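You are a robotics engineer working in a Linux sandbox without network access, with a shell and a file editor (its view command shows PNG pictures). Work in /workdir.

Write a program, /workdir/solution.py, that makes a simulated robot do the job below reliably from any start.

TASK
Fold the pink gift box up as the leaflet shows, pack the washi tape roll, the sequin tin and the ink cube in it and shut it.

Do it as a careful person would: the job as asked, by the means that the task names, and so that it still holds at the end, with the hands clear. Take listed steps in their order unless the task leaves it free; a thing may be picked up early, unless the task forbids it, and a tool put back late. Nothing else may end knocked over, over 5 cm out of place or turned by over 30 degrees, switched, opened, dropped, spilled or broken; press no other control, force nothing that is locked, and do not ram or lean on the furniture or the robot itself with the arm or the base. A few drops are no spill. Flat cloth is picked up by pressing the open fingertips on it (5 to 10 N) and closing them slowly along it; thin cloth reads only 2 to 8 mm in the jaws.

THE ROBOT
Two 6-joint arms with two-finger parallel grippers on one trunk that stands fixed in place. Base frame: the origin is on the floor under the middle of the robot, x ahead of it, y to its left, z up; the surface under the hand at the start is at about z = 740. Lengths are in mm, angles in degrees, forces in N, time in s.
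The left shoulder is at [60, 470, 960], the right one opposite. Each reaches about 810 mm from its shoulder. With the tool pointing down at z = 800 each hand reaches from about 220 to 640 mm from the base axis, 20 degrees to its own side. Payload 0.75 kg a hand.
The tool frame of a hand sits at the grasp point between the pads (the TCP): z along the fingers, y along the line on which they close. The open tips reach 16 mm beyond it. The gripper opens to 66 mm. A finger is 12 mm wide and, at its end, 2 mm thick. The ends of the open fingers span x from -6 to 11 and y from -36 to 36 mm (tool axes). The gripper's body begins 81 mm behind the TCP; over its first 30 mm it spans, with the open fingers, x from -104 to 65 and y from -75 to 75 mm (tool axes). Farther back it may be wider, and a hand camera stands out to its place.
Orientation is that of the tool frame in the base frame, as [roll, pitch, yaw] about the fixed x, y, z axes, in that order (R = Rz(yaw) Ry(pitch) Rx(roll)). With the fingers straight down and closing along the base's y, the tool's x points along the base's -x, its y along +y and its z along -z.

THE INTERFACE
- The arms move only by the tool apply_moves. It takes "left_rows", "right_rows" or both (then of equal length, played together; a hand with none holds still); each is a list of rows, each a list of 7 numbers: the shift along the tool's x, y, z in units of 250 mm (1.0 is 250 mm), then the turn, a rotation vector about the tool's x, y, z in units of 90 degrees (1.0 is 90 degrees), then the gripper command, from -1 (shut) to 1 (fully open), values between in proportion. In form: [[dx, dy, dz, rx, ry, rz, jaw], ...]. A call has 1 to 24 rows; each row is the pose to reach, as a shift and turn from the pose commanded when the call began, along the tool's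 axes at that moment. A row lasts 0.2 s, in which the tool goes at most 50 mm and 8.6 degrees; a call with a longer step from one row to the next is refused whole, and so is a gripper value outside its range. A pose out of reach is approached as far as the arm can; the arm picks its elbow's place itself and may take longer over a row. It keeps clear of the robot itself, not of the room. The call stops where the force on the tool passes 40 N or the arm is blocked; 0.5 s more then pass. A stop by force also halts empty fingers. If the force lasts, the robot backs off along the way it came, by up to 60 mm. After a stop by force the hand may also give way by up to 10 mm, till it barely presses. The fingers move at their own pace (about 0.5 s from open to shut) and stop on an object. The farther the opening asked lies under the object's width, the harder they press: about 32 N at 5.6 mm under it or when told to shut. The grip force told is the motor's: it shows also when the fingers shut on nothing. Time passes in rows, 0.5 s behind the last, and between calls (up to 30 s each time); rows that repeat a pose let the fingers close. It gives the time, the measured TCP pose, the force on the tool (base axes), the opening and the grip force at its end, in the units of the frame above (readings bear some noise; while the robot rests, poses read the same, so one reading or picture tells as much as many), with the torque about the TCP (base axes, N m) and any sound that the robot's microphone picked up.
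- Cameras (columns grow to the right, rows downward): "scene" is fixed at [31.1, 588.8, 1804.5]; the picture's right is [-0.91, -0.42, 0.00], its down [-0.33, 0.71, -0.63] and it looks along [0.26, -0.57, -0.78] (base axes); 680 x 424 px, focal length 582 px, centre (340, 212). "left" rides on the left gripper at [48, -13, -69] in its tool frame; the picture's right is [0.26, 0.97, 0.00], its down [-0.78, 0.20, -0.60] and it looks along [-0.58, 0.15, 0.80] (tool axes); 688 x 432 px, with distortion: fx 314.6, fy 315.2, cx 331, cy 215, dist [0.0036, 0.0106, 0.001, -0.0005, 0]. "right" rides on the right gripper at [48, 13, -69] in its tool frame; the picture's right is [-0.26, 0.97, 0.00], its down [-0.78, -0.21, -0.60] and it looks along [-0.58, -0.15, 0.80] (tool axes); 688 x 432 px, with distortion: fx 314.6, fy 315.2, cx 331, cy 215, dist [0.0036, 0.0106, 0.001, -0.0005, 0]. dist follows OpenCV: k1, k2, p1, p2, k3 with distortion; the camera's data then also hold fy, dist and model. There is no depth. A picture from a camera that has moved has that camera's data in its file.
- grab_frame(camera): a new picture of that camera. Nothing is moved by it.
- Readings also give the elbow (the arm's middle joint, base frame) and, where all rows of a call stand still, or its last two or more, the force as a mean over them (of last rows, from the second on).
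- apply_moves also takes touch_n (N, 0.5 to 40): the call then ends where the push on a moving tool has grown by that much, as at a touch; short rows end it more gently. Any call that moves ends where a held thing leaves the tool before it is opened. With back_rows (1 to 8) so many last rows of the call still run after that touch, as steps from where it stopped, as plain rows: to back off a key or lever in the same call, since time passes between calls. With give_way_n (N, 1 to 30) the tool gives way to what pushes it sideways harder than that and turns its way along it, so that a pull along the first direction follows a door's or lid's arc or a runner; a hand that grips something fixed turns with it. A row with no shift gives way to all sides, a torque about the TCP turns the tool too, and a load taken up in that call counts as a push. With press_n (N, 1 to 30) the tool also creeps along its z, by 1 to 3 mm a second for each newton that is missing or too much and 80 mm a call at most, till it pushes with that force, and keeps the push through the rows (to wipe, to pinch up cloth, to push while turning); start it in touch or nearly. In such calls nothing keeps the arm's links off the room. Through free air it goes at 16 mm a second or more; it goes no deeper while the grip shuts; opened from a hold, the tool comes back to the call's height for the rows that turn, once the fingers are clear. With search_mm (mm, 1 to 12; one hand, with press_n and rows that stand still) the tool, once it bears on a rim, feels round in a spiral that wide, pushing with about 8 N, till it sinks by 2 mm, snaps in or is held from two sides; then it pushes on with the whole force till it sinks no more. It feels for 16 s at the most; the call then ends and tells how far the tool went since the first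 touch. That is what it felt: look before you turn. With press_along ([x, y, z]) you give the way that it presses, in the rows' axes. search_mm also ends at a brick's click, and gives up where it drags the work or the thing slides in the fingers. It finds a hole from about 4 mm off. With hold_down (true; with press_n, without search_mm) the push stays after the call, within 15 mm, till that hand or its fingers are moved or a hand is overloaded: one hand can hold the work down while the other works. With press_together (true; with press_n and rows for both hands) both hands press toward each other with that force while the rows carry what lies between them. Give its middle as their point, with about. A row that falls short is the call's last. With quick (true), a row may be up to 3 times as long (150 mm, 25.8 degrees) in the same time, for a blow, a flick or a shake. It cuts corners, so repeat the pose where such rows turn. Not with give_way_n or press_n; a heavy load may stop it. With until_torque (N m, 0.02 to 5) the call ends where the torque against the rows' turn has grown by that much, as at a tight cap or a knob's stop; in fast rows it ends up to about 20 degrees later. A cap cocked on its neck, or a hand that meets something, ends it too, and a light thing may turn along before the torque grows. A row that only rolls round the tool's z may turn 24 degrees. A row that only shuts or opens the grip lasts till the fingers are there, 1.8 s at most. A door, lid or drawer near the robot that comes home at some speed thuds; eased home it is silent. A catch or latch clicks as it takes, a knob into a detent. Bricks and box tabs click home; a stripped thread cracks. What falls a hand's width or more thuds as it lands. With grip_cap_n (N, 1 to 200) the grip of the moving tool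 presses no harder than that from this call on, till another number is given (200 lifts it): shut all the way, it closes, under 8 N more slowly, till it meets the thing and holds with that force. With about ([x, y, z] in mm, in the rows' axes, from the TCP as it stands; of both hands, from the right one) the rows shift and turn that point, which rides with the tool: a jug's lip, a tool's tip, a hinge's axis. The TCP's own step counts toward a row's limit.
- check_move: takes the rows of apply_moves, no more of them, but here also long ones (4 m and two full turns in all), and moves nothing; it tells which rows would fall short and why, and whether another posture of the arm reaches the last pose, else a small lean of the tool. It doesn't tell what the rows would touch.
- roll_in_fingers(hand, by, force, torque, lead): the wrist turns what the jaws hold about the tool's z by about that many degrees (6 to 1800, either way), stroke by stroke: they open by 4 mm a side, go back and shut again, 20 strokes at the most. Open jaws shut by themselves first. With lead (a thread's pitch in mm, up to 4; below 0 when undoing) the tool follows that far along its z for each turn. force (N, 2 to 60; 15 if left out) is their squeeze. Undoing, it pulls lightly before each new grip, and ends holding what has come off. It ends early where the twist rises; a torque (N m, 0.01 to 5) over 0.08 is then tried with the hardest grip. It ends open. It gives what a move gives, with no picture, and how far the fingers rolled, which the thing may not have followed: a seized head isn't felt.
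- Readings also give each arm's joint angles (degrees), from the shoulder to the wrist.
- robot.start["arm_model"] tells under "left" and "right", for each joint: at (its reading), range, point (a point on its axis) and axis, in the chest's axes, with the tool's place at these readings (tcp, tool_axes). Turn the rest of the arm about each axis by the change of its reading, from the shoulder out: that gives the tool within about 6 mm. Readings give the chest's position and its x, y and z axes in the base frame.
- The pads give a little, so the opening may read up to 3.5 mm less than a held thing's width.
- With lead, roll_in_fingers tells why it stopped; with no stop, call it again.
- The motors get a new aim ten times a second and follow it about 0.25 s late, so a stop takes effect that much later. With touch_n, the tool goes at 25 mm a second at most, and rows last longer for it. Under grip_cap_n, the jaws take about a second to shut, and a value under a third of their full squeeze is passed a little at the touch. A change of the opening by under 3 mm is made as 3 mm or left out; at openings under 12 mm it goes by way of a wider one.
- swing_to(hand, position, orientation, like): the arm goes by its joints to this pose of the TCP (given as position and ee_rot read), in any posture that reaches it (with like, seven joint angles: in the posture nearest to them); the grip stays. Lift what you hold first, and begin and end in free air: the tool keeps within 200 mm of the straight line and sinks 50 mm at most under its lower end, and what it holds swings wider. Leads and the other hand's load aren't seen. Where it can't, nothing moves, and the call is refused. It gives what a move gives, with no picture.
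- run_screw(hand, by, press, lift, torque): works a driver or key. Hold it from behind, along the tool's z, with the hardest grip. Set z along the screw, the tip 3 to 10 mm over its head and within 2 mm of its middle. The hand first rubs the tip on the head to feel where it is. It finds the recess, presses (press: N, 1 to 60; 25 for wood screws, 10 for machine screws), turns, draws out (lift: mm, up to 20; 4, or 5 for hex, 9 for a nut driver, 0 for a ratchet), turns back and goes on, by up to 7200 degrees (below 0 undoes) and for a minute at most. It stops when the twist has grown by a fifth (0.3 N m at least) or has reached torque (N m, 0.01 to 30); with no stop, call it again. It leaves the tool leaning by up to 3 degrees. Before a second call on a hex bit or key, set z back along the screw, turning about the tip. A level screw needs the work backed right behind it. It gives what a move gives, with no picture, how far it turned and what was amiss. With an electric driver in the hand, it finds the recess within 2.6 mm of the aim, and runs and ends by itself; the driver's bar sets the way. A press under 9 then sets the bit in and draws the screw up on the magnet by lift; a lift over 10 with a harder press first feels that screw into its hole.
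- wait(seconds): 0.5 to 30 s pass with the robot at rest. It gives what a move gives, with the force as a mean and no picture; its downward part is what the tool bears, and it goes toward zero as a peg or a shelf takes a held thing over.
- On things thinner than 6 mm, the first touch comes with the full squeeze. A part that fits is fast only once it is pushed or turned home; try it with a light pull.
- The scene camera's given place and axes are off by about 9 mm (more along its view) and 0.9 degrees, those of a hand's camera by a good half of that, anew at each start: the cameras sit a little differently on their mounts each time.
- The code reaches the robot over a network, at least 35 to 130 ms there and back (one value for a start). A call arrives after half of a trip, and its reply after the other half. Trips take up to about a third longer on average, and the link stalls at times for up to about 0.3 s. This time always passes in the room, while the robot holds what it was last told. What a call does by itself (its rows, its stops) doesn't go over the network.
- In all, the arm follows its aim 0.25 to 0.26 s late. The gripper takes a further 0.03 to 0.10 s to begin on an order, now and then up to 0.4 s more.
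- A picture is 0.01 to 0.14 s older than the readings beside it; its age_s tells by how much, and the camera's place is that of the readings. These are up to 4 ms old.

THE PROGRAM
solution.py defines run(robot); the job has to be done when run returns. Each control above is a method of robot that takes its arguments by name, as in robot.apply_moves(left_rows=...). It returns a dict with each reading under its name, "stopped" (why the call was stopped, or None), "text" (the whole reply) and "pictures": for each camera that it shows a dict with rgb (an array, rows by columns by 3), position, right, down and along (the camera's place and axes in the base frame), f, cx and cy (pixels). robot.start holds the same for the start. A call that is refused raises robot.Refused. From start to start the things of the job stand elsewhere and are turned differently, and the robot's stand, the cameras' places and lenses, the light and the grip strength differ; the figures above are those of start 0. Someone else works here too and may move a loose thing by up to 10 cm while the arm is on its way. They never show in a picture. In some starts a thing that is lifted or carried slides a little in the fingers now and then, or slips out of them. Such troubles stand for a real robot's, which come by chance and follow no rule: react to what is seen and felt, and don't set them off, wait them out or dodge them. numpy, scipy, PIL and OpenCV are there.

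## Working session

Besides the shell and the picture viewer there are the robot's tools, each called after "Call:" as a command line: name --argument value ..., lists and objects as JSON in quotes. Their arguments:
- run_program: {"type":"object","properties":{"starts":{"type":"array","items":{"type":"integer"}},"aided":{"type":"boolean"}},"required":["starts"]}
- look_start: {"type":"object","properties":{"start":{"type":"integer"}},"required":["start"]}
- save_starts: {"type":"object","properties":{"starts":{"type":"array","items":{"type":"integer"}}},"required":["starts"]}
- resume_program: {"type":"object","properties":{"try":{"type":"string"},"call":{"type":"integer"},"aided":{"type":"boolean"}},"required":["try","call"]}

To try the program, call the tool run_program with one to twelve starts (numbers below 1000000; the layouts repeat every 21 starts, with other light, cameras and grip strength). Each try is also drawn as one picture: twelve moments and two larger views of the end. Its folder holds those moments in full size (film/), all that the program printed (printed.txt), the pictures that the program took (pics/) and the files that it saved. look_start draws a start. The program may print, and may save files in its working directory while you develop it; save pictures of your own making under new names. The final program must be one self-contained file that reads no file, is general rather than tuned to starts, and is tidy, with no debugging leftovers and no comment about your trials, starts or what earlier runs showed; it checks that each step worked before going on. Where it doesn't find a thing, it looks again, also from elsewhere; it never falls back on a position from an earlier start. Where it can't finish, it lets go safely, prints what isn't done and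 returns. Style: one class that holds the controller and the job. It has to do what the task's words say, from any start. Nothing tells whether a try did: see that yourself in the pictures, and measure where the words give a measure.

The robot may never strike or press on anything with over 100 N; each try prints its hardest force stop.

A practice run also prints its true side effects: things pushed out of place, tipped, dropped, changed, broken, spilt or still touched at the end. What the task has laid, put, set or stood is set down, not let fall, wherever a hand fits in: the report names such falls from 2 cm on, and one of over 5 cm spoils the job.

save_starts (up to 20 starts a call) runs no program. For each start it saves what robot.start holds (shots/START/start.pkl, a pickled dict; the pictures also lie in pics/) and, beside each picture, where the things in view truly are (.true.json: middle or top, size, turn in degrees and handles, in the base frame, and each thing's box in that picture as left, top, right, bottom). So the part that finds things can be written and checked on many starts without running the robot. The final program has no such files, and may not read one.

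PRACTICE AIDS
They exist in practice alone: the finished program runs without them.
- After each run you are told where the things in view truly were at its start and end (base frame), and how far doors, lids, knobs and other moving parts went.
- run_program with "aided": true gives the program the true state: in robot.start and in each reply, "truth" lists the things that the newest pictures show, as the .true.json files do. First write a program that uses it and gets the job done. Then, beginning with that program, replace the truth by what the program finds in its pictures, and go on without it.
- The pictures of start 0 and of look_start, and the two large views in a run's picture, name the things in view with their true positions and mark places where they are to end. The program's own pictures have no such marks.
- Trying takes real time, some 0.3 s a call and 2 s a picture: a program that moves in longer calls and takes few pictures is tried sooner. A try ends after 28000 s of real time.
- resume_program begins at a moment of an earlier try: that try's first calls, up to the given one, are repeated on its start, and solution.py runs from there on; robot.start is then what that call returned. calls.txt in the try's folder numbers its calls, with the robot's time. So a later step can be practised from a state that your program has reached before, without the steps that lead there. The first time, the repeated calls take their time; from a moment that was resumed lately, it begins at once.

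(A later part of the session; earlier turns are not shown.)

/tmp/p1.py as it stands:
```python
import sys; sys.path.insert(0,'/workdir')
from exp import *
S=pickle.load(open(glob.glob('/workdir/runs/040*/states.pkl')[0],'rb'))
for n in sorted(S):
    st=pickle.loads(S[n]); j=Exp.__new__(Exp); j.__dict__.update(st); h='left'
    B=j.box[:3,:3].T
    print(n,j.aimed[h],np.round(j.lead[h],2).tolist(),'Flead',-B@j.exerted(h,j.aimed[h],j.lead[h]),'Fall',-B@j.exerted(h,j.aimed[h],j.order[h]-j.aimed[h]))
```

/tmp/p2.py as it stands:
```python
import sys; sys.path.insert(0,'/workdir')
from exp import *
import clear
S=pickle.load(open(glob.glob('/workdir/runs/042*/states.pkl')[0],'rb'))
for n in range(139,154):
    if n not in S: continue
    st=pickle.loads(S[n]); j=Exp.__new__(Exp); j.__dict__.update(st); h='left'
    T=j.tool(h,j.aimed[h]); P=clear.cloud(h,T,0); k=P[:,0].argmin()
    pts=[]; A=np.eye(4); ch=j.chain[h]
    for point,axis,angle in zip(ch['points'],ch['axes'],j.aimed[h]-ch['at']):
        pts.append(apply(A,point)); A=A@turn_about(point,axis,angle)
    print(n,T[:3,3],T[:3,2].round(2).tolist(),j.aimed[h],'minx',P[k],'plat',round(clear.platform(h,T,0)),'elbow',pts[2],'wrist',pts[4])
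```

```bash
cd /workdir && sed -n 1,330p p1.py
```

```text
"""Folds the pink gift box, packs the tape roll, the tin and the ink cube in it and shuts it.

The hand cameras are calibrated on the flat blank. From then on the robot fits a model
of the folded card to new pictures after every step and takes the first step of the
leaflet that the pictures show to be unfinished. Lengths are in mm, angles in degrees.
"""
import re
from collections import Counter, namedtuple
from itertools import product

import cv2
import numpy as np
from scipy.ndimage import map_coordinates
from scipy.optimize import least_squares
from scipy.spatial.transform import Rotation

HANDS = ("left", "right")
OTHER = {"left": "right", "right": "left"}
SIGN = {"left": 1, "right": -1}
X, Y, Z = np.eye(3)
TABLE_Z = 740.0

# ---------------------------------------------------------------- poses


def sin(degrees):
    return np.sin(np.radians(degrees))


def cos(degrees):
    return np.cos(np.radians(degrees))


def unit(v):
    v = np.asarray(v, float)
    return v / np.maximum(np.linalg.norm(v, axis=-1, keepdims=True), 1e-9)


def rot(axis, degrees=1.0):
    """Rotation about an axis, or by a rotation vector in degrees."""
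    return cv2.Rodrigues(np.radians(np.asarray(axis, float) * degrees))[0]


def rotvec(R):
    return Rotation.from_matrix(R).as_rotvec(degrees=True)


def pose(p=(0, 0, 0), R=np.eye(3)):
    T = np.eye(4)
    T[:3, :3], T[:3, 3] = R, p
    return T


def inv(T):
    return pose(-T[:3, :3].T @ T[:3, 3], T[:3, :3].T)


def apply(T, points):
    return np.asarray(points, float) @ T[:3, :3].T + T[:3, 3]


def turn_about(point, axis, degrees):
    R = rot(axis, degrees)
    return pose(point - R @ point, R)


def shifted(T, shift):
    return pose(shift) @ T


def backed(T, distance):
    """A tool pose drawn back along the fingers."""
    return T @ pose((0, 0, -distance))


def nudged(T, change):
    """A pose shifted and turned in place by a 6-vector."""
    return pose(T[:3, 3] + change[:3], rot(change[3:6]) @ T[:3, :3])


def blend(A, B, u):
    R = A[:3, :3] @ rot(rotvec(A[:3, :3].T @ B[:3, :3]) * u)
    return pose(A[:3, 3] + (B[:3, 3] - A[:3, 3]) * u, R)


def gap(A, B):
    """Distance and angle between two poses."""
    return np.linalg.norm(A[:3, 3] - B[:3, 3]), np.linalg.norm(rotvec(A[:3, :3].T @ B[:3, :3]))


def on_table(x, y, yaw):
    return pose((x, y, TABLE_Z), rot(Z, yaw))


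def place_of(T):
    return np.r_[T[:2, 3], rotvec(T[:3, :3])[2]]


# ---------------------------------------------------------------- arms and hands

JOINTS = [0, 1, 3, 4, 5, 6]
STICTION = np.array([0.13, 0.8, 0.45, 0.2, 0.2, 0.2])  # how far a joint rests short of its order
STIFFNESS = np.array([90, 265, 227, 25, 37, 20.0])  # N m per radian
TIP = 16.3
FULL_GRIP = {"grip_cap_n": 200}
MOUNT = {
    "left": pose((47.7, -12.5, -70.2), np.transpose(
        [(.2556, .9668, .0005), (-.7757, .2056, -.5967), (-.5770, .1521, .8025)])),
    "right": pose((47.7, 12.7, -69.0), np.transpose(
        [(-.2571, .9664, 0), (-.7757, -.2063, -.5964), (-.5764, -.1533, .8027)])),
}

# A point of a path: the tool's pose (or joint angles to swing to), the force to exert there,
# the opening, and the least and most that the motors are to press down.
Stop = namedtuple("Stop", "pose load jaw firm", defaults=((), None, None))


def arm_chain(start, hand):
    model = start["arm_model"][hand]
    chest = pose(start["chest position"], np.array(start["chest axes"]).T)
    tool = Rotation.from_matrix(np.array(model["tool_axes"]).T).as_matrix()
    limits = np.array(model["range"])[JOINTS] + [3, -3]
    limits[2, 0] = 19.0
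    return dict(at=np.array(model["at"])[JOINTS], limits=limits,
                points=apply(chest, np.array(model["point"])[JOINTS]),
                axes=unit(np.array(model["axis"])[JOINTS] @ chest[:3, :3].T),
                tool=chest @ pose(model["tcp"], tool))


def forward(chain, q):
    """The tool's pose and its Jacobian (mm and rad, per rad) at joint angles q."""
    T, points, axes = np.eye(4), [], []
    for point, axis, angle in zip(chain["points"], chain["axes"], q - chain["at"]):
        points.append(apply(T, point))
        axes.append(T[:3, :3] @ axis)
        T = T @ turn_about(point, axis, angle)
    T = T @ chain["tool"]
    return T, np.vstack([np.cross(axes, T[:3, 3] - points).T, np.transpose(axes)])


def inverse(chain, goal, q):
    """Joint angles near q for a tool pose, and by how much they miss it."""
    weight = np.array([1, 1, 1, 200, 200, 200.0])
    for _ in range(60):
        T, J = forward(chain, q)
        error = np.r_[goal[:3, 3] - T[:3, 3], np.radians(rotvec(goal[:3, :3] @ T[:3, :3].T))] * weight
        if np.linalg.norm(error) < 0.02:
            break
        J = J * weight[:, None]
        step = np.degrees(np.linalg.solve(J.T @ J + 9 * np.eye(6), J.T @ error))
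        q = np.clip(q + step * min(1, 15 / np.abs(step).max()), *chain["limits"].T)
    return q, np.linalg.norm(error)


def aim(heading, lean, roll=0.0):
    """Fingers down, leaned towards a heading; at roll 0 the camera trails."""
    return rot(Z, heading) @ rot(Y, -lean) @ np.diag([-1.0, 1, -1]) @ rot(Z, roll)


def tool_axes(fingers, closing, back):
    """The tool's axes from where the fingers point and close; the camera is on the side of back."""
    z = unit(fingers)
    x = unit(np.cross(closing, z))
    x = x if x @ back > 0 else -x
    return np.transpose([x, np.cross(z, x), z])


def placed(R, on_tool, point):
    """The tool pose that brings a point of the tool to a point."""
    return pose(np.asarray(point, float) - R @ on_tool, R)


def finger_at(R, point, side=0.0):
    """The tool pose that puts a fingertip, so far off the tool's middle, at a point."""
    return placed(R, (3, side, TIP), point)


def viewpoint(hand, target, R, distance):
    """The tool pose that shows a target in the part of the picture that the fingers leave clear."""
    return placed(R, MOUNT[hand][:3, 3] + distance * unit([-0.36, 0.1 * SIGN[hand], 0.93]), target)


def finger_points(sides=(-1, 1)):
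    """Points on the shut fingers, or on one, in the tool frame; the first is the middle of the tips."""
    return np.array([(3, 0, TIP)] + [
        (x, side * y, TIP - u) for u in range(0, 40, 2) for side in sides
        for x in (-2 - 0.19 * u, 8.1 + 0.21 * u) for y in (0.3, 1.6 + 0.43 * u)])


def finger_outline(opening):
    """Points, directions and outward normals of the fingers' outline near the tips."""
    points, along, outward = [], [], []
    for s in (-1, 1):
        y = s * (opening / 2 + 0.3)
        for u in np.arange(2.0, 24, 2):
            points += [(-2 - 0.19 * u, y, TIP - u), (8.1 + 0.21 * u, y + s * (1.3 + 0.43 * u), TIP - u)]
            along += [(-0.19, 0, -1), (0.21, s * 0.43, -1)]
            outward += [-X, X]
        for x in np.linspace(0, 6, 8):
            points.append((x, y, TIP))
            along.append(X)
            outward.append(Z)
    return np.array(points), np.array(along), np.array(outward)


def hand_spheres(hand, opening):
    """Spheres (x, y, z, radius) that fill out a gripper in its tool frame; twelve are the fingers."""
    fingers = [(3, side * (opening / 2 + 0.8 + 0.215 * u), TIP - u, 4 + 0.2 * u)
               for side in (-1, 1) for u in (4, 13, 24, 38, 56, 80)]
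    return np.array(fingers + [(5, y, -104, 29) for y in (-34, 0, 34)] + [
        (-78, 0, -108, 31), (-45, 0, -108, 31), (50, MOUNT[hand][1, 3], -83, 20),
        (0, 0, -150, 36), (0, 0, -200, 40)])


def room_distance(points):
    """How far points are from the robot's platform, the leaflet's place and the things on the right."""
    x, y, z = points.T
    height = z - TABLE_Z
    return np.min([np.hypot(np.maximum(x - 205, 0), np.maximum(height - 90, 0)),
                   0.87 * (600 + 0.57 * height - x),
                   np.hypot(np.maximum(y + 240, 0), np.maximum(height - 24, 0)),
                   np.hypot(np.maximum(y + 400, 0), np.maximum(height - 75, 0)),
                   np.linalg.norm(np.maximum([560 - x, y + 390, height - 185], 0), axis=0)], 0)


# ---------------------------------------------------------------- the box
# Box frame: origin on the table under the middle of the floor, y towards the
# front wall, x towards the far side wall.

CARD = 3.0


def both_halves(half):
    return half + [(-x, y) for x, y in half[::-1]]


def box_panels():
    """name: (parent, point on the crease, crease axis, flat outline)."""
    panels = {
        "floor": (None, None, None, both_halves([(81.5, -71.5), (81.5, 71.5)])),
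        "front": ("floor", (0, 71.5), X, both_halves([(83, 71.5), (83, 116.8)])),
        "rim": ("front", (0, 116.8), X, both_halves([(79, 116.8), (79, 123.3)])),
        "inner": ("rim", (0, 123.3), X, both_halves(
            [(79, 123.3), (76.7, 166.3), (64, 166.3), (62, 168.8), (28, 168.8), (26, 166.3)])),
        "back": ("floor", (0, -71.5), -X, both_halves([(81.5, -116.6), (81.5, -71.5)])),
        "lid": ("back", (0, -116.6), -X, both_halves([(77.8, -249.8), (77.8, -116.6)])),
        "flap": ("lid", (0, -249.8), -X, both_halves([(60.5, -285.5), (72.5, -249.8)])),
    }
    for side, s in (("far", 1), ("near", -1)):
        for name, parent, point, axis, outline in (
            ("side", "floor", (81.5, 0), -s * Y,
             [(81.5, -68.2), (126.6, -68.2), (126.6, 68.2), (81.5, 68.2)]),
            ("front ear", side + " side", (0, 68.2), X,
             [(85.5, 68.2), (124.6, 68.2), (124.6, 106.8), (115.6, 126.8), (85.5, 126.8)]),
            ("back ear", side + " side", (0, -68.2), -X,
             [(85.5, -120), (114.5, -120), (124.6, -101), (124.6, -68.2), (85.5, -68.2)]),
            ("wing", "lid", (77.1, 0), -s * Y,
             [(77.1, -243), (114, -228.5), (114, -165), (106.5, -148.5), (98, -136), (86.5, -125.8),
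              (77.1, -122.5)]),
        ):
            panels[side + " " + name] = (parent, (s * point[0], point[1]), axis,
                                         [(s * x, y) for x, y in outline][::s])
    return panels


def half_planes(outline):
    """The sides of an outline's convex hull, as rows (a, b, c) with a x + b y + c > 0 outside."""
    hull = cv2.convexHull(np.float32(outline))[:, 0].astype(float)
    out = unit(np.roll(hull, -1, 0) - hull) @ [[0, -1], [1, 0]]
    return np.resize(np.c_[out, -(hull * out).sum(1)], (7, 3))


PANELS = box_panels()
NAMES = list(PANELS)
CREASES = NAMES[1:]
FLAT = dict.fromkeys(CREASES, 0.0)
BOUNDS = np.array([half_planes(panel[3]) for panel in PANELS.values()])
CORNERS = [np.c_[panel[3], np.full(len(panel[3]), CARD / 2)] for panel in PANELS.values()]


def beyond(name, points):
    """How far points of the flat blank lie outside a panel."""
    bounds = BOUNDS[NAMES.index(name)]
    return (points[..., :2] @ bounds[:, :2].T + bounds[:, 2]).max(-1)


def panel_poses(angles):
    """For each panel, the map from the flat blank into the folded box frame."""
    poses = {"floor": np.eye(4)}
    for name in CREASES:
        parent, point, axis, _ = PANELS[name]
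        poses[name] = poses[parent] @ turn_about(np.r_[point, CARD / 2], axis, angles[name])
    return poses


def stacked(angles):
    return np.array(list(panel_poses(angles).values()))


def card_distance(poses, points):
    """How far points in the box frame are from the card."""
    nearest = np.full(len(points), np.inf)
    for name, T in poses.items():
        local = apply(inv(T), points)
        over = np.abs(local[:, 2] - CARD / 2) - CARD / 2
        nearest = np.minimum(nearest, np.hypot(np.maximum(beyond(name, local), 0), np.maximum(over, 0)))
    return nearest


def sprung_back(top):
    """The angle at which a crease rests after it was held at an angle."""
    return 0.655 * (top - 11)


def outline_points(step=4.0):
    """Points on the panels' rims: their panel, place, direction, and whether on a crease."""
    samples = []
    for index, (name, corners) in enumerate(zip(NAMES, CORNERS)):
        parent = PANELS[name][0]
        kin = [n for n, panel in PANELS.items() if panel[0] == name or n == parent]
        for a, b in zip(corners, np.roll(corners, -1, 0)):
            along = unit(b - a)
            for u in np.arange(2.5, np.linalg.norm(b - a) - 2, step):
                joined = [n for n in kin if beyond(n, a + along * u + np.cross(along, Z)) <= 0]
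                if parent not in joined:
                    samples.append((index, a + along * u, along, bool(joined)))
    return [np.array(column) for column in zip(*samples)]


OUTLINE = outline_points()
```

```bash
cd /workdir && sed -n 330,640p p1.py
```

```text
OUTLINE = outline_points()

# ---------------------------------------------------------------- pictures


def project(lens, local):
    depth = np.maximum(local[..., 2], 1e-3)
    x, y = np.clip(local[..., 0] / depth, -4, 4), np.clip(local[..., 1] / depth, -4, 4)
    k1, k2, p1, p2, _ = lens.get("dist", np.zeros(5))
    r = x * x + y * y
    grow = 1 + k1 * r + k2 * r * r
    u = x * grow + 2 * p1 * x * y + p2 * (r + 2 * x * x)
    v = y * grow + 2 * p2 * x * y + p1 * (r + 2 * y * y)
    return np.stack([lens["f"] * u + lens["cx"], lens.get("fy", lens["f"]) * v + lens["cy"]], -1)


def sample(image, pixels):
    return map_coordinates(image, [pixels[..., 1], pixels[..., 0]], order=1, cval=np.nan)


def analyse(picture):
    """A picture with its brightness (1 is the table), pinkness (1 is the card), hue and what the robot leaves shown."""
    rgb = cv2.GaussianBlur(picture["rgb"].astype(np.float32), (0, 0), 0.7)
    logs = np.log(rgb + 12)
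    light = rgb.max(2) / np.percentile(rgb.mean(2), 92)
    magenta = logs @ (1, -2, 1)
    pink = (magenta - min(np.percentile(magenta[light > 0.6], 15), 0.05)) / 0.4
    plain = (light > 0.6) & (np.abs(pink) < 0.25) & (np.ptp(logs, axis=2) < 0.7)
    white = np.median(rgb[plain], 0) if plain.sum() > 500 else np.full(3, rgb.max())
    tint = rgb / white @ (1, -2, 1)
    tint /= np.median(tint[pink > 0.7]) if (pink > 0.7).sum() > 500 else 0.4
    dark = np.uint8((light < 0.42) & (pink < 0.85) & (logs[..., 1] - logs[..., 0] < 0.3))
    shown = 1.0 - cv2.dilate(cv2.morphologyEx(dark, cv2.MORPH_OPEN, np.ones((6, 6))), np.ones((5, 5)))
    votes = np.float32(np.clip(4 * pink - 2, -1, 1) * shown)
    warm, green = np.moveaxis(np.log(rgb / white + 0.06) @ [[1, -0.5], [0, 1], [-1, -0.5]], 2, 0)
    return dict(picture, light=light, shown=shown, votes=votes,
                hue=np.degrees(np.arctan2(green, warm)) % 360, saturation=np.hypot(green, warm) * (rgb.min(2) < 225),
                layers=np.float32(np.dstack([tint, logs.mean(2), pink, shown])),
                coarse=cv2.resize(votes, None, fx=0.5, fy=0.5, interpolation=cv2.INTER_AREA))


def softened(errors, scale):
    """Errors reshaped so that least squares on them ignores outliers."""
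    return np.sign(errors) * np.sqrt(np.log1p((errors / scale) ** 2))


def peaks(strength, offsets, preferred):
    """Along each row: the offset of the most preferred peak, and its strength."""
    k = np.clip(preferred.argmax(1), 1, len(offsets) - 2)
    a, b, c = (strength[np.arange(len(k)), k + i] for i in (-1, 0, 1))
    return offsets[k] + 0.25 * np.clip((a - c) / np.minimum(a - 2 * b + c, -1e-9), -2, 2), b


def image_normals(lens, local, along, outward):
    pixels = project(lens, local)
    normals = unit(project(lens, local + 0.2 * along) - pixels) @ [[0, -1], [1, 0]]
    side = ((project(lens, local + 0.2 * outward) - pixels) * normals).sum(1)
    return pixels, normals * np.where(side < 0, -1, 1)[:, None]


def each(poses, points):
    """Each point moved by its own pose."""
    return np.einsum("nij,nj->ni", poses[:, :3, :3], points) + poses[:, :3, 3]


def card_depths(poses, rays):
    """How far along each ray from the camera each panel lies; inf where the ray misses it."""
    back = poses[:, :3, :3].transpose(0, 2, 1)
    eye, rays = -back @ poses[:, :3, 3:], back @ rays.T
    u = (CARD / 2 - eye[:, 2]) / np.where(np.abs(rays[:, 2]) < 1e-6, 1e-6, rays[:, 2])
    outside = BOUNDS[..., :2] @ (eye[:, :2] + u[:, None] * rays[:, :2]) + BOUNDS[..., 2:]
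    return np.where((u > 0) & (outside.max(1) <= 0), u, np.inf)


def card_outline(view, poses):
    """The edges that a camera sees of panels posed in its frame.

    Gives their panel, flat point, pixel and outward normal, and whether card lies beyond them.
    """
    panel, points, along, crease = OUTLINE
    R = poses[panel, :3, :3]
    rays, tangent, up = each(poses[panel], points), np.einsum("nij,nj->ni", R, along), R[:, :, 2]
    out, side = np.cross(tangent, up), unit(np.cross(tangent, rays))
    side *= np.where((side * out).sum(1) < 0, -1, 1)[:, None]
    facing, cut_shows = -(unit(rays) * up).sum(1), -(unit(rays) * out).sum(1) > 0.35
    offset = np.where(crease[:, None], side, up * np.sign(facing)[:, None] * CARD / 2)
    depths = card_depths(poses, rays + 2.5 * side)
    depths[panel, np.arange(len(panel))] = np.inf
    covered = np.isfinite(depths.min(0)) & (crease | ~cut_shows)
    keep = ((depths.min(0) > 1.02) & (card_depths(poses, rays - side).min(0) > 0.98) & (rays[:, 2] > 25)
            & np.where(crease, ~covered, np.abs(facing) > 0.08))
    pixels, normals = image_normals(view, (rays + offset)[keep], tangent[keep], side[keep])
    return panel[keep], (points + np.einsum("nji,nj->ni", R, offset))[keep], pixels, normals, covered[keep]


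def edge_profiles(view, pixels, normals, covered, offsets):
    """How much each point, moved along its normal, looks like the card's edge, and whether it is shown."""
    def layers(step):
        at = np.float32(pixels[:, None] + normals[:, None] * (offsets[:, None] + step))
        return np.moveaxis(cv2.remap(view["layers"], at, None, cv2.INTER_LINEAR), 2, 0)

    if not len(pixels):
        return np.zeros((2, 0, len(offsets)))
    inner, outer = layers(-1.5), layers(1.5)
    tint, grey, pink, _ = inner - outer
    strength = np.where(covered[:, None], np.hypot(grey / 0.25, pink / 0.35) * (outer[2] > 0.4),
                        np.minimum(tint / 0.55, 1.6 * pink + 0.3))
    shown = inner[3] * outer[3]
    return np.maximum(strength, 0) * (inner[2] > 0.4) * shown, shown


def agreement(view, poses):
    """How well the card's silhouette covers the pink, and its edges lie on edges."""
    mask = np.zeros(view["coarse"].shape, np.uint8)
    for T, corners in zip(poses, CORNERS):
        local = apply(T, corners)
        if local[:, 2].min() > 25:
            cv2.fillPoly(mask, [np.int32((project(view, local) - 0.5) * 8)], 1, shift=4)
    strength, shown = edge_profiles(view, *card_outline(view, poses)[2:], np.array([-1.0, 1.0]))
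    return (0.16 * cv2.mean(view["coarse"], mask)[0] * cv2.countNonZero(mask)
            + ((np.minimum(strength, 1).max(1) - 0.35) * shown.min(1)).sum())


Matches = namedtuple("Matches", "panel flat pixels normals sought")


def match_edges(view, poses, reach):
    """The card's edges that are found within so many pixels of their places."""
    panel, flat, pixels, normals, covered = card_outline(view, poses)
    offsets = np.arange(-reach - 0.5, reach + 0.6, 0.5)
    strength, shown = edge_profiles(view, pixels, normals, covered, offsets)
    offset, strength = peaks(strength, offsets, np.tanh(strength) * (1 - 0.3 * (offsets / reach) ** 2))
    sought = shown[:, len(offsets) // 2] > 0.9
    good = sought & (strength > 0.5)
    return Matches(panel[good], flat[good], (pixels + normals * offset[:, None])[good], normals[good],
                   sought.sum())


def misses(view, poses, found):
    return ((project(view, each(poses[found.panel], found.flat)) - found.pixels) * found.normals).sum(1)


def find_blank(views, cameras):
    """Rough place (x, y, yaw) of the flat blank in pictures, and how well it matches."""
    cell, half, votes = 4.0, 85, 0.0
    xs, ys = np.arange(150, 750, cell), np.arange(-480, 400, cell)
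    grid = np.stack(np.broadcast_arrays(xs[:, None], ys[None], TABLE_Z + CARD), -1)
    for view, camera in zip(views, cameras):
        local = apply(inv(camera), grid)
        votes = votes + np.nan_to_num(sample(view["votes"], project(view, local))) * (local[..., 2] > 25)
    votes, best = np.float32(np.clip(votes, -1, 1)), (None, -np.inf)
    for yaw in np.arange(-60, 60.1, 1.5):
        shape = np.zeros((2 * half + 1, 2 * half + 1), np.float32)
        for corners in CORNERS:
            cv2.fillPoly(shape, [np.int32(((corners @ rot(Z, yaw).T)[:, 1::-1] / cell + half) * 16)], 1.0, shift=4)
        kernel = 2 * shape - cv2.dilate(shape, np.ones((13, 13)))
        score = cv2.filter2D(votes, -1, kernel, borderType=cv2.BORDER_CONSTANT) / np.abs(kernel).sum()
        i, j = np.unravel_index(score.argmax(), score.shape)
        if score[i, j] > best[1]:
            best = (np.array([xs[i], ys[j], yaw]), score[i, j])
    return best


def lock_on(view, camera):
    """Match the flat blank in one picture whose camera is known only roughly."""
    start, change = inv(on_table(*find_blank([view], [camera])[0])) @ camera, np.zeros(6)
    flat = stacked(FLAT)
    for reach in (20, 12, 8, 4):
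        found = match_edges(view, inv(nudged(start, change)) @ flat, reach)
        change = least_squares(lambda c: np.r_[
            softened(misses(view, inv(nudged(start, c)) @ flat, found), reach / 5),
            c / [5, 5, 5, 1.5, 1.5, 1.5]], change, max_nfev=10).x
    return found


def fit_mount(hand, views):
    """The camera's shift on a hand, from the open fingers' outline, and that outline's errors for any mount."""
    lens, light = views[0], np.minimum(np.max([view["light"] for view in views], 0), 0.7)
    points, along, outward = finger_outline(np.median([view["opening"] for view in views]))
    shift = np.zeros(3)

    def errors(mount):
        return ((project(lens, apply(inv(mount), points)) - pixels) * normals).sum(1)[rise > 0.12]

    for reach in (40, 25, 12, 6, 3):
        T = inv(shifted(MOUNT[hand], shift))
        pixels, normals = image_normals(lens, apply(T, points), along @ T[:3, :3].T, outward @ T[:3, :3].T)
        offsets = np.arange(-reach - 1.5, reach + 1.6, 0.5)
        profile = sample(light, pixels[:, None] + normals[:, None] * offsets[:, None])
        rise, offsets = np.nan_to_num(profile[:, 6:] - profile[:, :-6]), offsets[3:-3]
        offset, rise = peaks(rise, offsets, rise * (1 - 0.25 * (offsets / reach) ** 2))
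        pixels = pixels + normals * offset[:, None]
        shift = least_squares(lambda s: np.r_[softened(errors(shifted(MOUNT[hand], s)), reach / 4), s / 10], shift).x
    return shift, errors


def fit_box(views, cameras, place, angles, free, lost):
    """Fit the box's place and its creases to pictures; the free creases may stand anywhere in their ranges.

    A lost box is sought all round its last place. Gives the place, the angles, and the share of the
    edges in view that were found.
    """
    first = np.r_[place, [angles[name] for name in CREASES]]
    spread = np.r_[30, 30, 10, [12 if name in free else 2.5 for name in CREASES]]

    def poses(x):
        folded = on_table(*x[:3]) @ stacked(dict(zip(CREASES, x[3:])))
        return [inv(camera) @ folded for camera in cameras]

    def score(x):
        return sum(map(agreement, views, poses(x))) - 2 * np.log1p(((x - first) / spread) ** 2).sum()

    def climb(x):
        best, moves = score(x), np.vstack([np.eye(3, len(x)), -np.eye(3, len(x))])
        moves[:, 2] *= 0.4
        for step in (20, 8, 3):
            for _ in range(8):
                scores = [score(x + step * move) for move in moves]
                if max(scores) <= best:
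                    break
                x, best = x + step * moves[np.argmax(scores)], max(scores)
        return x

    def scan(x):
        for name, (low, high) in free.items():
            values = np.r_[x[3 + CREASES.index(name)], np.arange(low, high, 3)]
            tries = np.tile(x, (len(values), 1))
            tries[:, 3 + CREASES.index(name)] = values
            x = max(tries, key=score)
        return x

    def refine(x, reaches):
        centre = x.copy()

        def errors(x):
            seen = np.concatenate(list(map(misses, views, poses(x), found)))
            return np.r_[softened(seen, reach / 4) / 2, (x - centre) / spread]

        for reach in reaches:
            found = [match_edges(view, seen, reach) for view, seen in zip(views, poses(x))]
            x = least_squares(errors, x, max_nfev=6).x
        return x, sum(len(f.panel) for f in found) / (sum(f.sought for f in found) + 10)

    shifts = product(range(-120, 121, 30), range(-120, 121, 30), (-24, 0, 24)) if lost else [(0, 0, 0)]
    x = max((first + np.r_[shift, np.zeros(len(CREASES))] for shift in shifts), key=score)
    x, _ = refine(scan(climb(x)), (12, 6, 3))
    x, share = refine(scan(x), (6, 3, 2))
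    return x[:3], dict(zip(CREASES, x[3:])), share


# ---------------------------------------------------------------- the things to pack

# Its width, its shape, its spot on the box's floor, its range of hues and its usual saturation.
Thing = namedtuple("Thing", "width square hollow spot hues saturation")
THINGS = {
    "washi tape roll": Thing(49, False, True, (-24, -24), (90, 190), 0.5),
    "sequin tin": Thing(42, False, False, (34, 14), (11, 55), 1.0),
    "ink cube": Thing(35, True, False, (-32, 32), (195, 278), 0.55),
}
THING_HEIGHT = 20.0


def thing_corners(thing):
    """The corners of a thing that stands at the origin."""
    turns = np.arange(45, 405, 90 if thing.square else 12)
    ring = np.c_[cos(turns), sin(turns)] * thing.width / (np.sqrt(2) if thing.square else 2)
    return np.array([(x, y, z) for x, y in ring for z in (1.0, THING_HEIGHT)])


def patches(view, thing):
    """The whole patches of a thing's hue, for several least saturations: their convex outline and their mask."""
    hued = (view["hue"] > thing.hues[0]) & (view["hue"] < thing.hues[1])
    for share in (0.5, 0.32, 0.7):
        mask = np.uint8(hued & (view["saturation"] > share * thing.saturation))
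        mask = cv2.morphologyEx(mask, cv2.MORPH_OPEN, np.ones((2, 2)))
        mask = cv2.morphologyEx(mask, cv2.MORPH_CLOSE, np.ones((5, 5)))
        for contour in cv2.findContours(mask, cv2.RETR_EXTERNAL, cv2.CHAIN_APPROX_SIMPLE)[0]:
            if contour.min() > 0 and (contour.max(0) < np.flip(mask.shape) - 1).all():
                yield cv2.convexHull(contour)[:, 0] - 0.5, np.float32(mask)


def find_thing(view, camera, thing, level):
    """The place (x, y, yaw) of a thing that stands at a height over the table, or None."""
    ways = np.c_[cos(np.arange(0, 360, 15)), sin(np.arange(0, 360, 15))]
    corners, best = thing_corners(thing) + level * Z, (0.55, None)
    core = [(x, y, level + THING_HEIGHT) for x in (-8, 0, 8) for y in (-8, 0, 8)]
    for hull, mask in patches(view, thing):
        middle = (hull.min(0) + hull.max(0)) / 2
        ray = camera[:3, :3] @ np.r_[(middle - (view["cx"], view["cy"])) / view["f"], 1]
        depth = (TABLE_Z + level + THING_HEIGHT / 2 - camera[2, 3]) / min(ray[2], -1e-3)
        if depth > 520 or not 0.5 < np.ptp(hull, axis=0).max() * depth / view["f"] / thing.width < 2.2:
            continue

        def errors(place):
            pixels = project(view, apply(inv(camera) @ on_table(*place), corners))
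            return ((pixels @ ways.T).max(0) - (hull @ ways.T).max(0) - 0.5) * depth / view["f"]

        for yaw in (0, 30, 60) if thing.square else (0,):
            start = np.r_[(camera[:3, 3] + depth * ray)[:2], yaw]
            place = least_squares(lambda p: np.r_[softened(errors(p), 1.5), (p - start) / 40], start).x
            error = errors(place)
            quality = np.mean(1 / (1 + (error / (1.5 + depth / 200)) ** 2))
            hollow = sample(mask, project(view, apply(inv(camera) @ on_table(*place), core))).mean() < 0.3
            if error.min() > -3 - depth / 100 and hollow == thing.hollow and quality > best[0]:
                best = (quality, place)
    return best[1]
```

```bash
cd /workdir && sed -n 1,400p p2.py
```

```text
# ---------------------------------------------------------------- the job

TABLE_MIDDLE = (410, 40, 0)  # where to look when the box is not in view
# Between which x the box stands for work on its walls, and where (x, y, yaw) for the later steps.
FOR_NEAR, FOR_FAR, FOR_BOTH, FOR_ANY = (412, 442), (384, 414), (400, 428), (388, 438)
FOR_WINGS, FOR_FLAP, FOR_PACKING = (420, 30, -24), (410, 10, 0), (395, 25, -12)
RANGES = dict(side=(0, 110), ear=(-60, 120), front=(0, 100), rim=(0, 100), inner=(0, 100),
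              back=(0, 95), lid=(-10, 100), wing=(-10, 120), flap=(-10, 120))
SIDES, WINGS = ("near side", "far side"), ("near wing", "far wing")
EARS = ("near front ear", "near back ear", "far front ear", "far back ear")
FRONT, LID = ("front", "rim", "inner"), ("back", "lid")
WALLED = dict.fromkeys(SIDES + FRONT + EARS[::2], 90.0)  # the creases that the locked front wall fixes


class Failed(Exception):
    """A step of the job that could not be done."""


class GiftBoxJob:
    """Drives the two soft arms, keeps track of the box and does the job step by step."""

    def __init__(self, robot):
        self.robot = robot
        self.chain = {hand: arm_chain(robot.start, hand) for hand in HANDS}
        self.offset = {hand: np.zeros(6) for hand in HANDS}
        self.mount = dict(MOUNT)
        self.jaw = {hand: robot.start[hand + "_opening"] for hand in HANDS}
        self.stiction = {hand: STICTION.copy() for hand in HANDS}
        self.lead = {hand: np.zeros(6) for hand in HANDS}
        self.load = {hand: np.zeros(6) for hand in HANDS}
        self.q, self.aimed, self.order = {}, {}, {}
        self.box, self.angles = None, dict(FLAT)
        self.handle = None  # the left tool in the box frame, while it holds the front wall
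        self.carrying = self.locked = False
        self.eased = set()  # creases that have had their first bend
        self.packed = {}  # the things in the box, and where they stand in it
        self.tries, self.clicks = Counter(), 0
        self.read(robot.start)
        for hand in HANDS:
            self.anchor(hand)

    # ------------------------------------------------------------ the arms

    def read(self, reply):
        self.reply = reply
        self.clicks += reply.get("text", "").count("click")
        for hand in HANDS:
            R = Rotation.from_euler("xyz", reply[hand + "_ee_rot"], degrees=True).as_matrix()
            told = np.array(reply[hand + "_joint angles"])[JOINTS]
            q, miss = inverse(self.chain[hand], pose(reply[hand + "_position"], R), told)
            self.q[hand] = q if miss < 1 and np.abs(q - told).max() < 1 else told

    def wait(self, seconds):
        self.read(self.robot.wait(seconds=seconds))

    def opening(self, hand):
        return self.reply[hand + "_opening"]

    def anchor(self, hand):
        """Take the arm to be resting, with the load that is planned for it, where it is read."""
        self.aimed[hand] = self.q[hand].copy()
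        self.order[hand] = self.q[hand] + self.lead[hand] + self.strain(hand, self.q[hand], self.load[hand])

    def strain(self, hand, q, load):
        """How far the soft joints give under a force (N) and torque (N mm) at the tool."""
        return np.degrees(load @ forward(self.chain[hand], q)[1] / 1000 / STIFFNESS)

    def exerted(self, hand, q, strain):
        """The force at the tool for which the motors work when the joints give so far."""
        J = forward(self.chain[hand], q)[1] * [[1], [1], [1], [100], [100], [100]]
        return np.linalg.solve(J @ J.T + 100 * np.eye(6), J @ (np.radians(strain) * STIFFNESS * 1000))[:3]

    def tool(self, hand, q=None):
        q = self.q[hand] if q is None else q
        return forward(self.chain[hand], q + self.offset[hand])[0]

    def joints_for(self, hand, goal, near=None):
        near = self.aimed[hand] if near is None else near
        q, miss = inverse(self.chain[hand], goal, near + self.offset[hand])
        return q - self.offset[hand], miss

    def effort(self, hand, path):
        """How hard a path is to follow from the best posture for its start, and that posture."""
        q, _ = self.joints_for(hand, path[0], np.array([55, 30, 70, 0, 40, 0.0]))
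        poses = [blend(a, b, u) for a, b in zip(path, path[1:])
                 for u in np.linspace(0, 1, int(gap(a, b)[1] / 12) + 2)[1:]]
        body = hand_spheres(hand, 0)[12:]
        room = min((room_distance(apply(T, body[:, :3])) - body[:, 3]).min() for T in path)
        best = (np.inf, None)
        for flip in (0, 180, -180):
            for turn in (0, 360, -360):
                start = q * [1, 1, 1, 1, -1 if flip else 1, 1] + [0, 0, 0, flip, 0, turn - flip]
                if np.abs(start).max() > 200 or start[4] < 0:
                    continue
                start, miss = self.joints_for(hand, path[0], start)
                cost, last = 0.3 * np.abs(start - self.aimed[hand]).sum() + abs(start[3]), start
                elbow, wrist = start[2], start[4]
                for goal in poses:
                    if miss > 3:
                        break
                    following, miss = self.joints_for(hand, goal, last)
                    cost, last = cost + np.abs(following - last).sum(), following
                    elbow, wrist = min(elbow, last[2]), min(wrist, last[4])
                cost += 8 * max(50 - elbow, 0) + 15 * max(15 - wrist, 0) + 60 * max(8 - room, 0)
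                if miss <= 3 and cost < best[0]:
                    best = (cost, start)
        return best

    def choose(self, hand, choices, path_for, penalty=lambda choice: 0):
        """The choice whose path the arm follows most easily, and the posture to start in."""
        rated = [self.effort(hand, path_for(choice)) for choice in choices]
        best = np.argmin([cost + penalty(choice) for (cost, _), choice in zip(rated, choices)])
        if rated[best][1] is None:
            raise Failed(f"the {hand} hand cannot reach {path_for(choices[0])[0][:3, 3].round()}")
        return choices[best], rated[best][1]

    def posture(self, hand, *path):
        return self.choose(hand, [path], list)[1]

    def plan(self, hand, path, speed):
        """Rows along a path: joint angles, the lead against friction, the load and the opening."""
        q, lead, load, jaw = self.aimed[hand], self.lead[hand], self.load[hand], self.jaw[hand]
        steps = []
        for goal, force, opening, firm in (p if isinstance(p, Stop) else Stop(p) for p in path):
            force, opening = np.r_[force, np.zeros(6)][:6], jaw if opening is None else opening
            first, here, u, stride = q, self.tool(hand, q), 0.0, 1.0
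            while u < 1:
                v = min(1.0, u + stride)
                following, miss = ((first + (goal - first) * v, 0) if goal.ndim == 1 else
                                   self.joints_for(hand, blend(here, goal, v), q))
                distance, angle = gap(self.tool(hand, q), self.tool(hand, following))
                excess = max(distance / (0.2 * speed), angle / min(6.0, 0.08 * speed),
                             np.abs(following - q).max() / 10, abs(opening - jaw) * (v - u) / 16,
                             np.linalg.norm((force - load)[:3]) * (v - u) / 4)
                if excess > 1 and v - u > 0.004:
                    stride = (v - u) / min(excess * 1.05, 4)
                    continue
                if miss > 8 or max(distance / 40, angle / 7.5) > 1:
                    raise Failed(f"the {hand} hand cannot reach {goal[:3, 3].round()}")
                lead = np.clip(lead + 12 * (following - q), -self.stiction[hand], self.stiction[hand])
                q, u, now = following, v, load + (force - load) * v
                if firm:
                    push = -self.exerted(hand, q, lead + self.strain(hand, q, now))[2]
                    now[2] += push - np.clip(push, *firm)
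                last = steps[-1][2] if steps else self.load[hand]
                for share in np.linspace(0, 1, int(abs(now[2] - last[2]) / 6) + 2)[1:]:
                    steps.append((q, lead, last + (now - last) * share, jaw + (opening - jaw) * v))
                stride *= min(2, 0.95 / max(excess, 0.1))
            load, jaw = force, opening
        for i in range(len(steps) - 2, -1, -1):  # the gripper leaves out changes under 3 mm
            if abs(steps[i][3] - steps[i + 1][3]) < 3.2:
                steps[i] = (*steps[i][:3], steps[i + 1][3])
        return steps

    def rows(self, hand, steps):
        """The rows of one call; the arm is then taken to aim at their end."""
        def ordered(order):
            return forward(self.chain[hand], order)[0]

        base, rows = inv(ordered(self.order[hand])), []
        for q, lead, load, jaw in steps:
            self.aimed[hand], self.lead[hand], self.load[hand], self.jaw[hand] = q, lead, load, jaw
            last, wanted = self.order[hand], q + lead + self.strain(hand, q, load)
            distance, angle = gap(ordered(last), ordered(wanted))
            self.order[hand] = last + (wanted - last) / max(1, distance / 46, angle / 8)
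            step = base @ ordered(self.order[hand])
            rows.append([*step[:3, 3] / 250, *rotvec(step[:3, :3]) / 90,
                         min(jaw / 33 - 1, 1.0) if jaw >= 6 else -1.0])
        return rows

    def move(self, speed=140, jaw=None, free=True, rest=1, options=None, **paths):
        """Take one or both hands along their paths; fails where something stops them."""
        self.jaw.update(jaw or {})
        plans = {hand: self.plan(hand, path, speed) for hand, path in paths.items()}
        count, first, slips, stopped = max(map(len, plans.values())) + rest, 0, 0, None
        while first < count and not stopped:
            rows = {hand + "_rows": self.rows(hand, (plan + plan[-1:] * count)[first:min(count, first + 24)])
                    for hand, plan in plans.items()}
            try:
                self.read(self.robot.apply_moves(**rows, **(options or {})))
                stopped = self.reply["stopped"] or ("out of reach" in self.reply["text"] and "out of reach")
            except self.robot.Refused as refusal:
                stopped = str(refusal)
            slipped = re.search(r"row (\d+).*left the tool", stopped or "")
            if slipped and not self.carrying and slips < 4:
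                first, slips, stopped = first + max(int(slipped[1]) - 2, 0), slips + 1, None
                self.order.update({hand: self.q[hand].copy() for hand in plans})
            else:
                first += 24
        for hand in plans:
            if stopped:
                self.lead[hand], self.load[hand] = np.zeros(6), np.zeros(6)
            if stopped or (free and not self.load[hand].any()):
                self.anchor(hand)
        if stopped:
            raise Failed(stopped)

    def settle(self, hand, goal, within):
        """Bring a hand accurately to a pose, aiming past it where the joints stick."""
        past, last = np.zeros(3), None
        for _ in range(5):
            distance, angle = gap(self.tool(hand), goal)
            if distance < within and angle < 1:
                break
            error = (goal - self.tool(hand))[:3, 3]
            if last is not None:
                stuck = (error * last > 0) & (np.abs(error) > 0.6 * np.abs(last))
                past = np.where(stuck, np.clip(past + error, -5, 5), 0)
            last, before = error, self.lead[hand]
            self.anchor(hand)
            self.move(speed=60, free=False, **{hand: [Stop(shifted(goal, past), self.load[hand])]})
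            if not self.load[hand].any():
                turned = np.abs(self.lead[hand] - before) > 1.4 * self.stiction[hand]
                overshoot = (self.q[hand] - self.aimed[hand]) * np.sign(self.lead[hand]) * turned
                self.stiction[hand] = np.clip(self.stiction[hand] - 0.35 * overshoot, 0.3 * STICTION, 1.5 * STICTION)
                self.lead[hand] = np.clip(self.lead[hand], -self.stiction[hand], self.stiction[hand])
                self.anchor(hand)

    def spheres(self, hand, q, opening):
        """Spheres that fill out a hand and its forearm, as their middles and radii."""
        model, T, chain = hand_spheres(hand, opening), self.tool(hand, q), self.chain[hand]
        elbow = chain["points"][2]
        for i in (1, 0):
            elbow = apply(turn_about(chain["points"][i], chain["axes"][i], q[i] - chain["at"][i]), elbow)
        if self.carrying and hand == "right":
            model = np.vstack([model, (3, 0, 12, 27)])
        forearm = np.linspace(apply(T, (0, 0, -200)), elbow, 6)[1:]
        return np.vstack([apply(T, model[:, :3]), forearm]), np.r_[model[:, 3], np.full(5, 38)]

    def clearances(self, hand, postures, opening):
        """A hand's least distances, in any of the postures, from the card, the room and the other hand."""
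        other = OTHER[hand]
        theirs, sizes = self.spheres(other, self.aimed[other], self.jaw[other])
        points, radii = map(np.concatenate, zip(*(self.spheres(hand, q, opening) for q in postures)))
        card = card_distance(panel_poses(self.angles), apply(inv(self.box), points))
        room = np.minimum(room_distance(points), points[:, 2] - TABLE_Z)
        apart = (np.linalg.norm(points[:, None] - theirs, axis=2) - sizes).min(1)
        return np.array([(distance - radii).min() for distance in (card, room, apart)])

    def route(self, hand, goal, opening):
        """Postures that lead to one, clear of everything: directly, or raised at either end."""
        def raised(q, lift):
            T = self.tool(hand, q)
            inward = unit((self.chain[hand]["points"][1] - T[:3, 3]) * (1, 1, 0))
            return self.joints_for(hand, shifted(T, lift * Z + inward * max(lift - 60, 0)), q)[0]

        start, best = self.aimed[hand], (-np.inf, None)
        needed = np.minimum(self.clearances(hand, [start, goal], opening) - 3, (22, 15, 25))
        for lifts in ((0, 0), (50, 0), (0, 50), (50, 50), (110, 50), (50, 110), (110, 110), (170, 110), (170, 170)):
            way = [start, raised(start, lifts[0]), raised(goal, lifts[1]), goal]
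            postures = [q for a, b in zip(way, way[1:]) for q in np.linspace(a, b, int(np.abs(b - a).max() / 5) + 2)]
            spare = (self.clearances(hand, postures, opening) - needed).min()
            if spare > best[0]:
                best = (spare, [q for q, lift in zip(way[1:3], lifts) if lift] + [goal])
            if spare >= 0:
                break
        return best[1]

    def swing(self, hand, posture, opening, *then):
        """Take a hand through free air to a posture, and on along a path."""
        way = self.route(hand, posture, max(opening, self.opening(hand)))
        self.move(speed=175, options=FULL_GRIP, **{hand: [Stop(q, jaw=opening) for q in way]})
        if then:
            self.move(**{hand: list(then)})

    def approach(self, hand, posture, opening, goal, within=1.5):
        """Swing to a posture, go on to a pose near the work and settle there."""
        self.swing(hand, posture, opening, goal)
        self.settle(hand, goal, within)

    def shut_on(self, hand, T, rest=4):
        self.move(rest=rest, options=FULL_GRIP, **{hand: [Stop(T, jaw=0)]})

    def withdraw(self, hand, distance=75):
        T = self.tool(hand)
        self.move(**{hand: [T, backed(T, distance)]})

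    def park(self, hand):
        s = SIGN[hand]
        self.swing(hand, self.posture(hand, pose((330, s * 290, 980), aim(-s * 40, 15))), 66)

    def back_off(self):
        """After a mishap: ease off, loosen the fingers and draw the hands away from the work."""
        self.handle, self.carrying = None, False
        for hand in reversed(HANDS):
            T, opening = self.tool(hand), min(self.opening(hand) + 14, 66)
            if self.box is None or T[2, 3] > TABLE_Z + 200:
                continue
            for way in ([backed(T, 60), shifted(backed(T, 60), 30 * Z)], [shifted(T, 60 * Z)]):
                try:
                    self.move(speed=80, options=FULL_GRIP, **{hand: [T, Stop(T, jaw=opening)] + way})
                    break
                except Failed:
                    T = self.tool(hand)

    # ------------------------------------------------------------ seeing

    def look(self, hand):
        view = analyse(self.robot.grab_frame(camera=hand)["pictures"][hand])
        return dict(view, hand=hand, q=self.q[hand], opening=self.opening(hand))

    def camera(self, view):
        if "hand" in view:
            return self.tool(view["hand"], view["q"]) @ self.mount[view["hand"]]
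        return pose(view["position"], np.transpose([view["right"], view["down"], view["along"]]))

    def look_at(self, hand, target, heading, lean, distance, roll=0.0):
        """Take a picture of a point, from as near to the wanted place as the arm gets."""
        goal = viewpoint(hand, target, aim(heading, lean, roll), distance)
        shoulder = self.chain[hand]["points"][1]
        for _ in range(20):
            wrist = apply(goal, (0, 0, -200)) - shoulder
            if 300 < np.linalg.norm(wrist) < 570:
                break
            goal = shifted(goal, 10 * unit(wrist * (1, 1, 0)) * np.sign(400 - np.linalg.norm(wrist)))
        self.swing(hand, self.posture(hand, goal), 66)
        return self.look(hand)

    def survey(self):
        """Find the flat blank and calibrate both arms on pictures of it."""
        views = [analyse(picture) for picture in self.robot.start["pictures"].values()]
        for _ in range(4):
            place, match = find_blank(views, [self.camera(view) for view in views])
            self.box, views = on_table(*place if match > 0.2 else TABLE_MIDDLE), []
            for hand in HANDS:
                s = SIGN[hand]
                self.park(OTHER[hand])
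                for heading, lean, distance, roll, y in ((50, 12, 290, 0, -30), (55, 25, 270, 70, -20),
                                                         (55, 25, 270, -70, -20), (80, 35, 220, 0, -20),
                                                         (25, 20, 200, 20, 0)):
                    target = apply(self.box, (0, y - 45 * (s < 0), 0))
                    views.append(self.look_at(hand, target, -s * heading, lean, distance, s * roll))
            if self.calibrate(views):
                return
        raise Failed("the flat box was not found")

    def calibrate(self, views):
        """Fit joint offsets, camera mounts and the blank's place to pictures; true if they all agree."""
        def adopt(x):
            for hand, part in zip(HANDS, x[:24].reshape(2, 12)):
                self.offset[hand], self.mount[hand] = part[:6], nudged(MOUNT[hand], part[6:])
            self.box = on_table(*x[24:])

        def poses(view):
            return inv(self.camera(view)) @ self.box @ flat

        def errors(x):
            adopt(x)
            return np.concatenate(
                [softened(misses(view, poses(view), f), scale) / 2 for view, f in zip(views, found)]
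                + [softened(fingers[hand](self.mount[hand]), 0.5) for hand in HANDS] + [x[:24] / spread])

        flat, fingers, x = stacked(FLAT), {}, np.zeros(27)
        spread = np.tile([0.7, 0.7, 0.7, 2.5, 2.5, 2.5, 5, 5, 5, 0.5, 0.5, 0.5], 2)
        for k, hand in enumerate(HANDS):
            x[12 * k + 6:12 * k + 9], fingers[hand] = fit_mount(hand, [v for v in views if v["hand"] == hand])
        adopt(x)
        x[24:] = find_blank(views, [self.camera(view) for view in views])[0]
        found = [lock_on(view, self.camera(view)) for view in views]
        for scale in (8, 2, 0.7, 0.7):
            x = least_squares(errors, x, max_nfev=8).x
            adopt(x)
            if scale < 1:
                found = [match_edges(view, poses(view), 4) for view in views]
        return all(np.sum(np.abs(misses(view, poses(view), f)) < 2) > 0.5 * f.sought + 10
                   for view, f in zip(views, found))

    def box_view(self, hand, heading, distance=290):
        """A picture of the box from the hand's own side."""
        s, raised = SIGN[hand], self.angles["back"] + self.angles["lid"]
        if raised < 15:
            target = (0, 25 * s, 10)
        else:
            target = (0, -100, 30) if raised < 60 and hand == "right" else (0, 0, 30)
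        if raised >= 60:
            heading, distance = heading + 10, distance + 50
        return self.look_at(hand, apply(self.box, target), place_of(self.box)[2] - s * heading, 18, distance)

    def fit(self, views, creases=(), lost=False):
        """Fit the box to pictures; true if it matches them, and only then is the fit kept."""
        free = {name: RANGES[name.split()[-1]] for name in creases if not (self.locked and name in WALLED)}
        cameras = [self.camera(view) for view in views]
        place, angles, share = fit_box(views, cameras, place_of(self.box), self.angles, free, lost)
        if share > 0.6:
            self.box = on_table(*place)
            self.angles = {name: float(np.clip(angles[name], *RANGES[name.split()[-1]])) for name in CREASES}
            self.angles.update(WALLED if self.locked else {})
            if self.handle is not None:
                self.handle = inv(self.box) @ self.tool("left")
        return share > 0.6

    def observe(self, creases=()):
        """Find the box's place and its creases anew; the named ones may have gone anywhere."""
        for headings, distance in (((65, 100), 290), ((95, 60), 350), ((50, 110), 320), ((80, 80), 380)):
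            hands = ("left", "right") if self.handle is None else ("right", "right")
            hands = sorted(hands, key=lambda hand: self.tool(hand)[2, 3])
            try:
                views = [self.box_view(*view, distance) for view in zip(hands, headings)]
```

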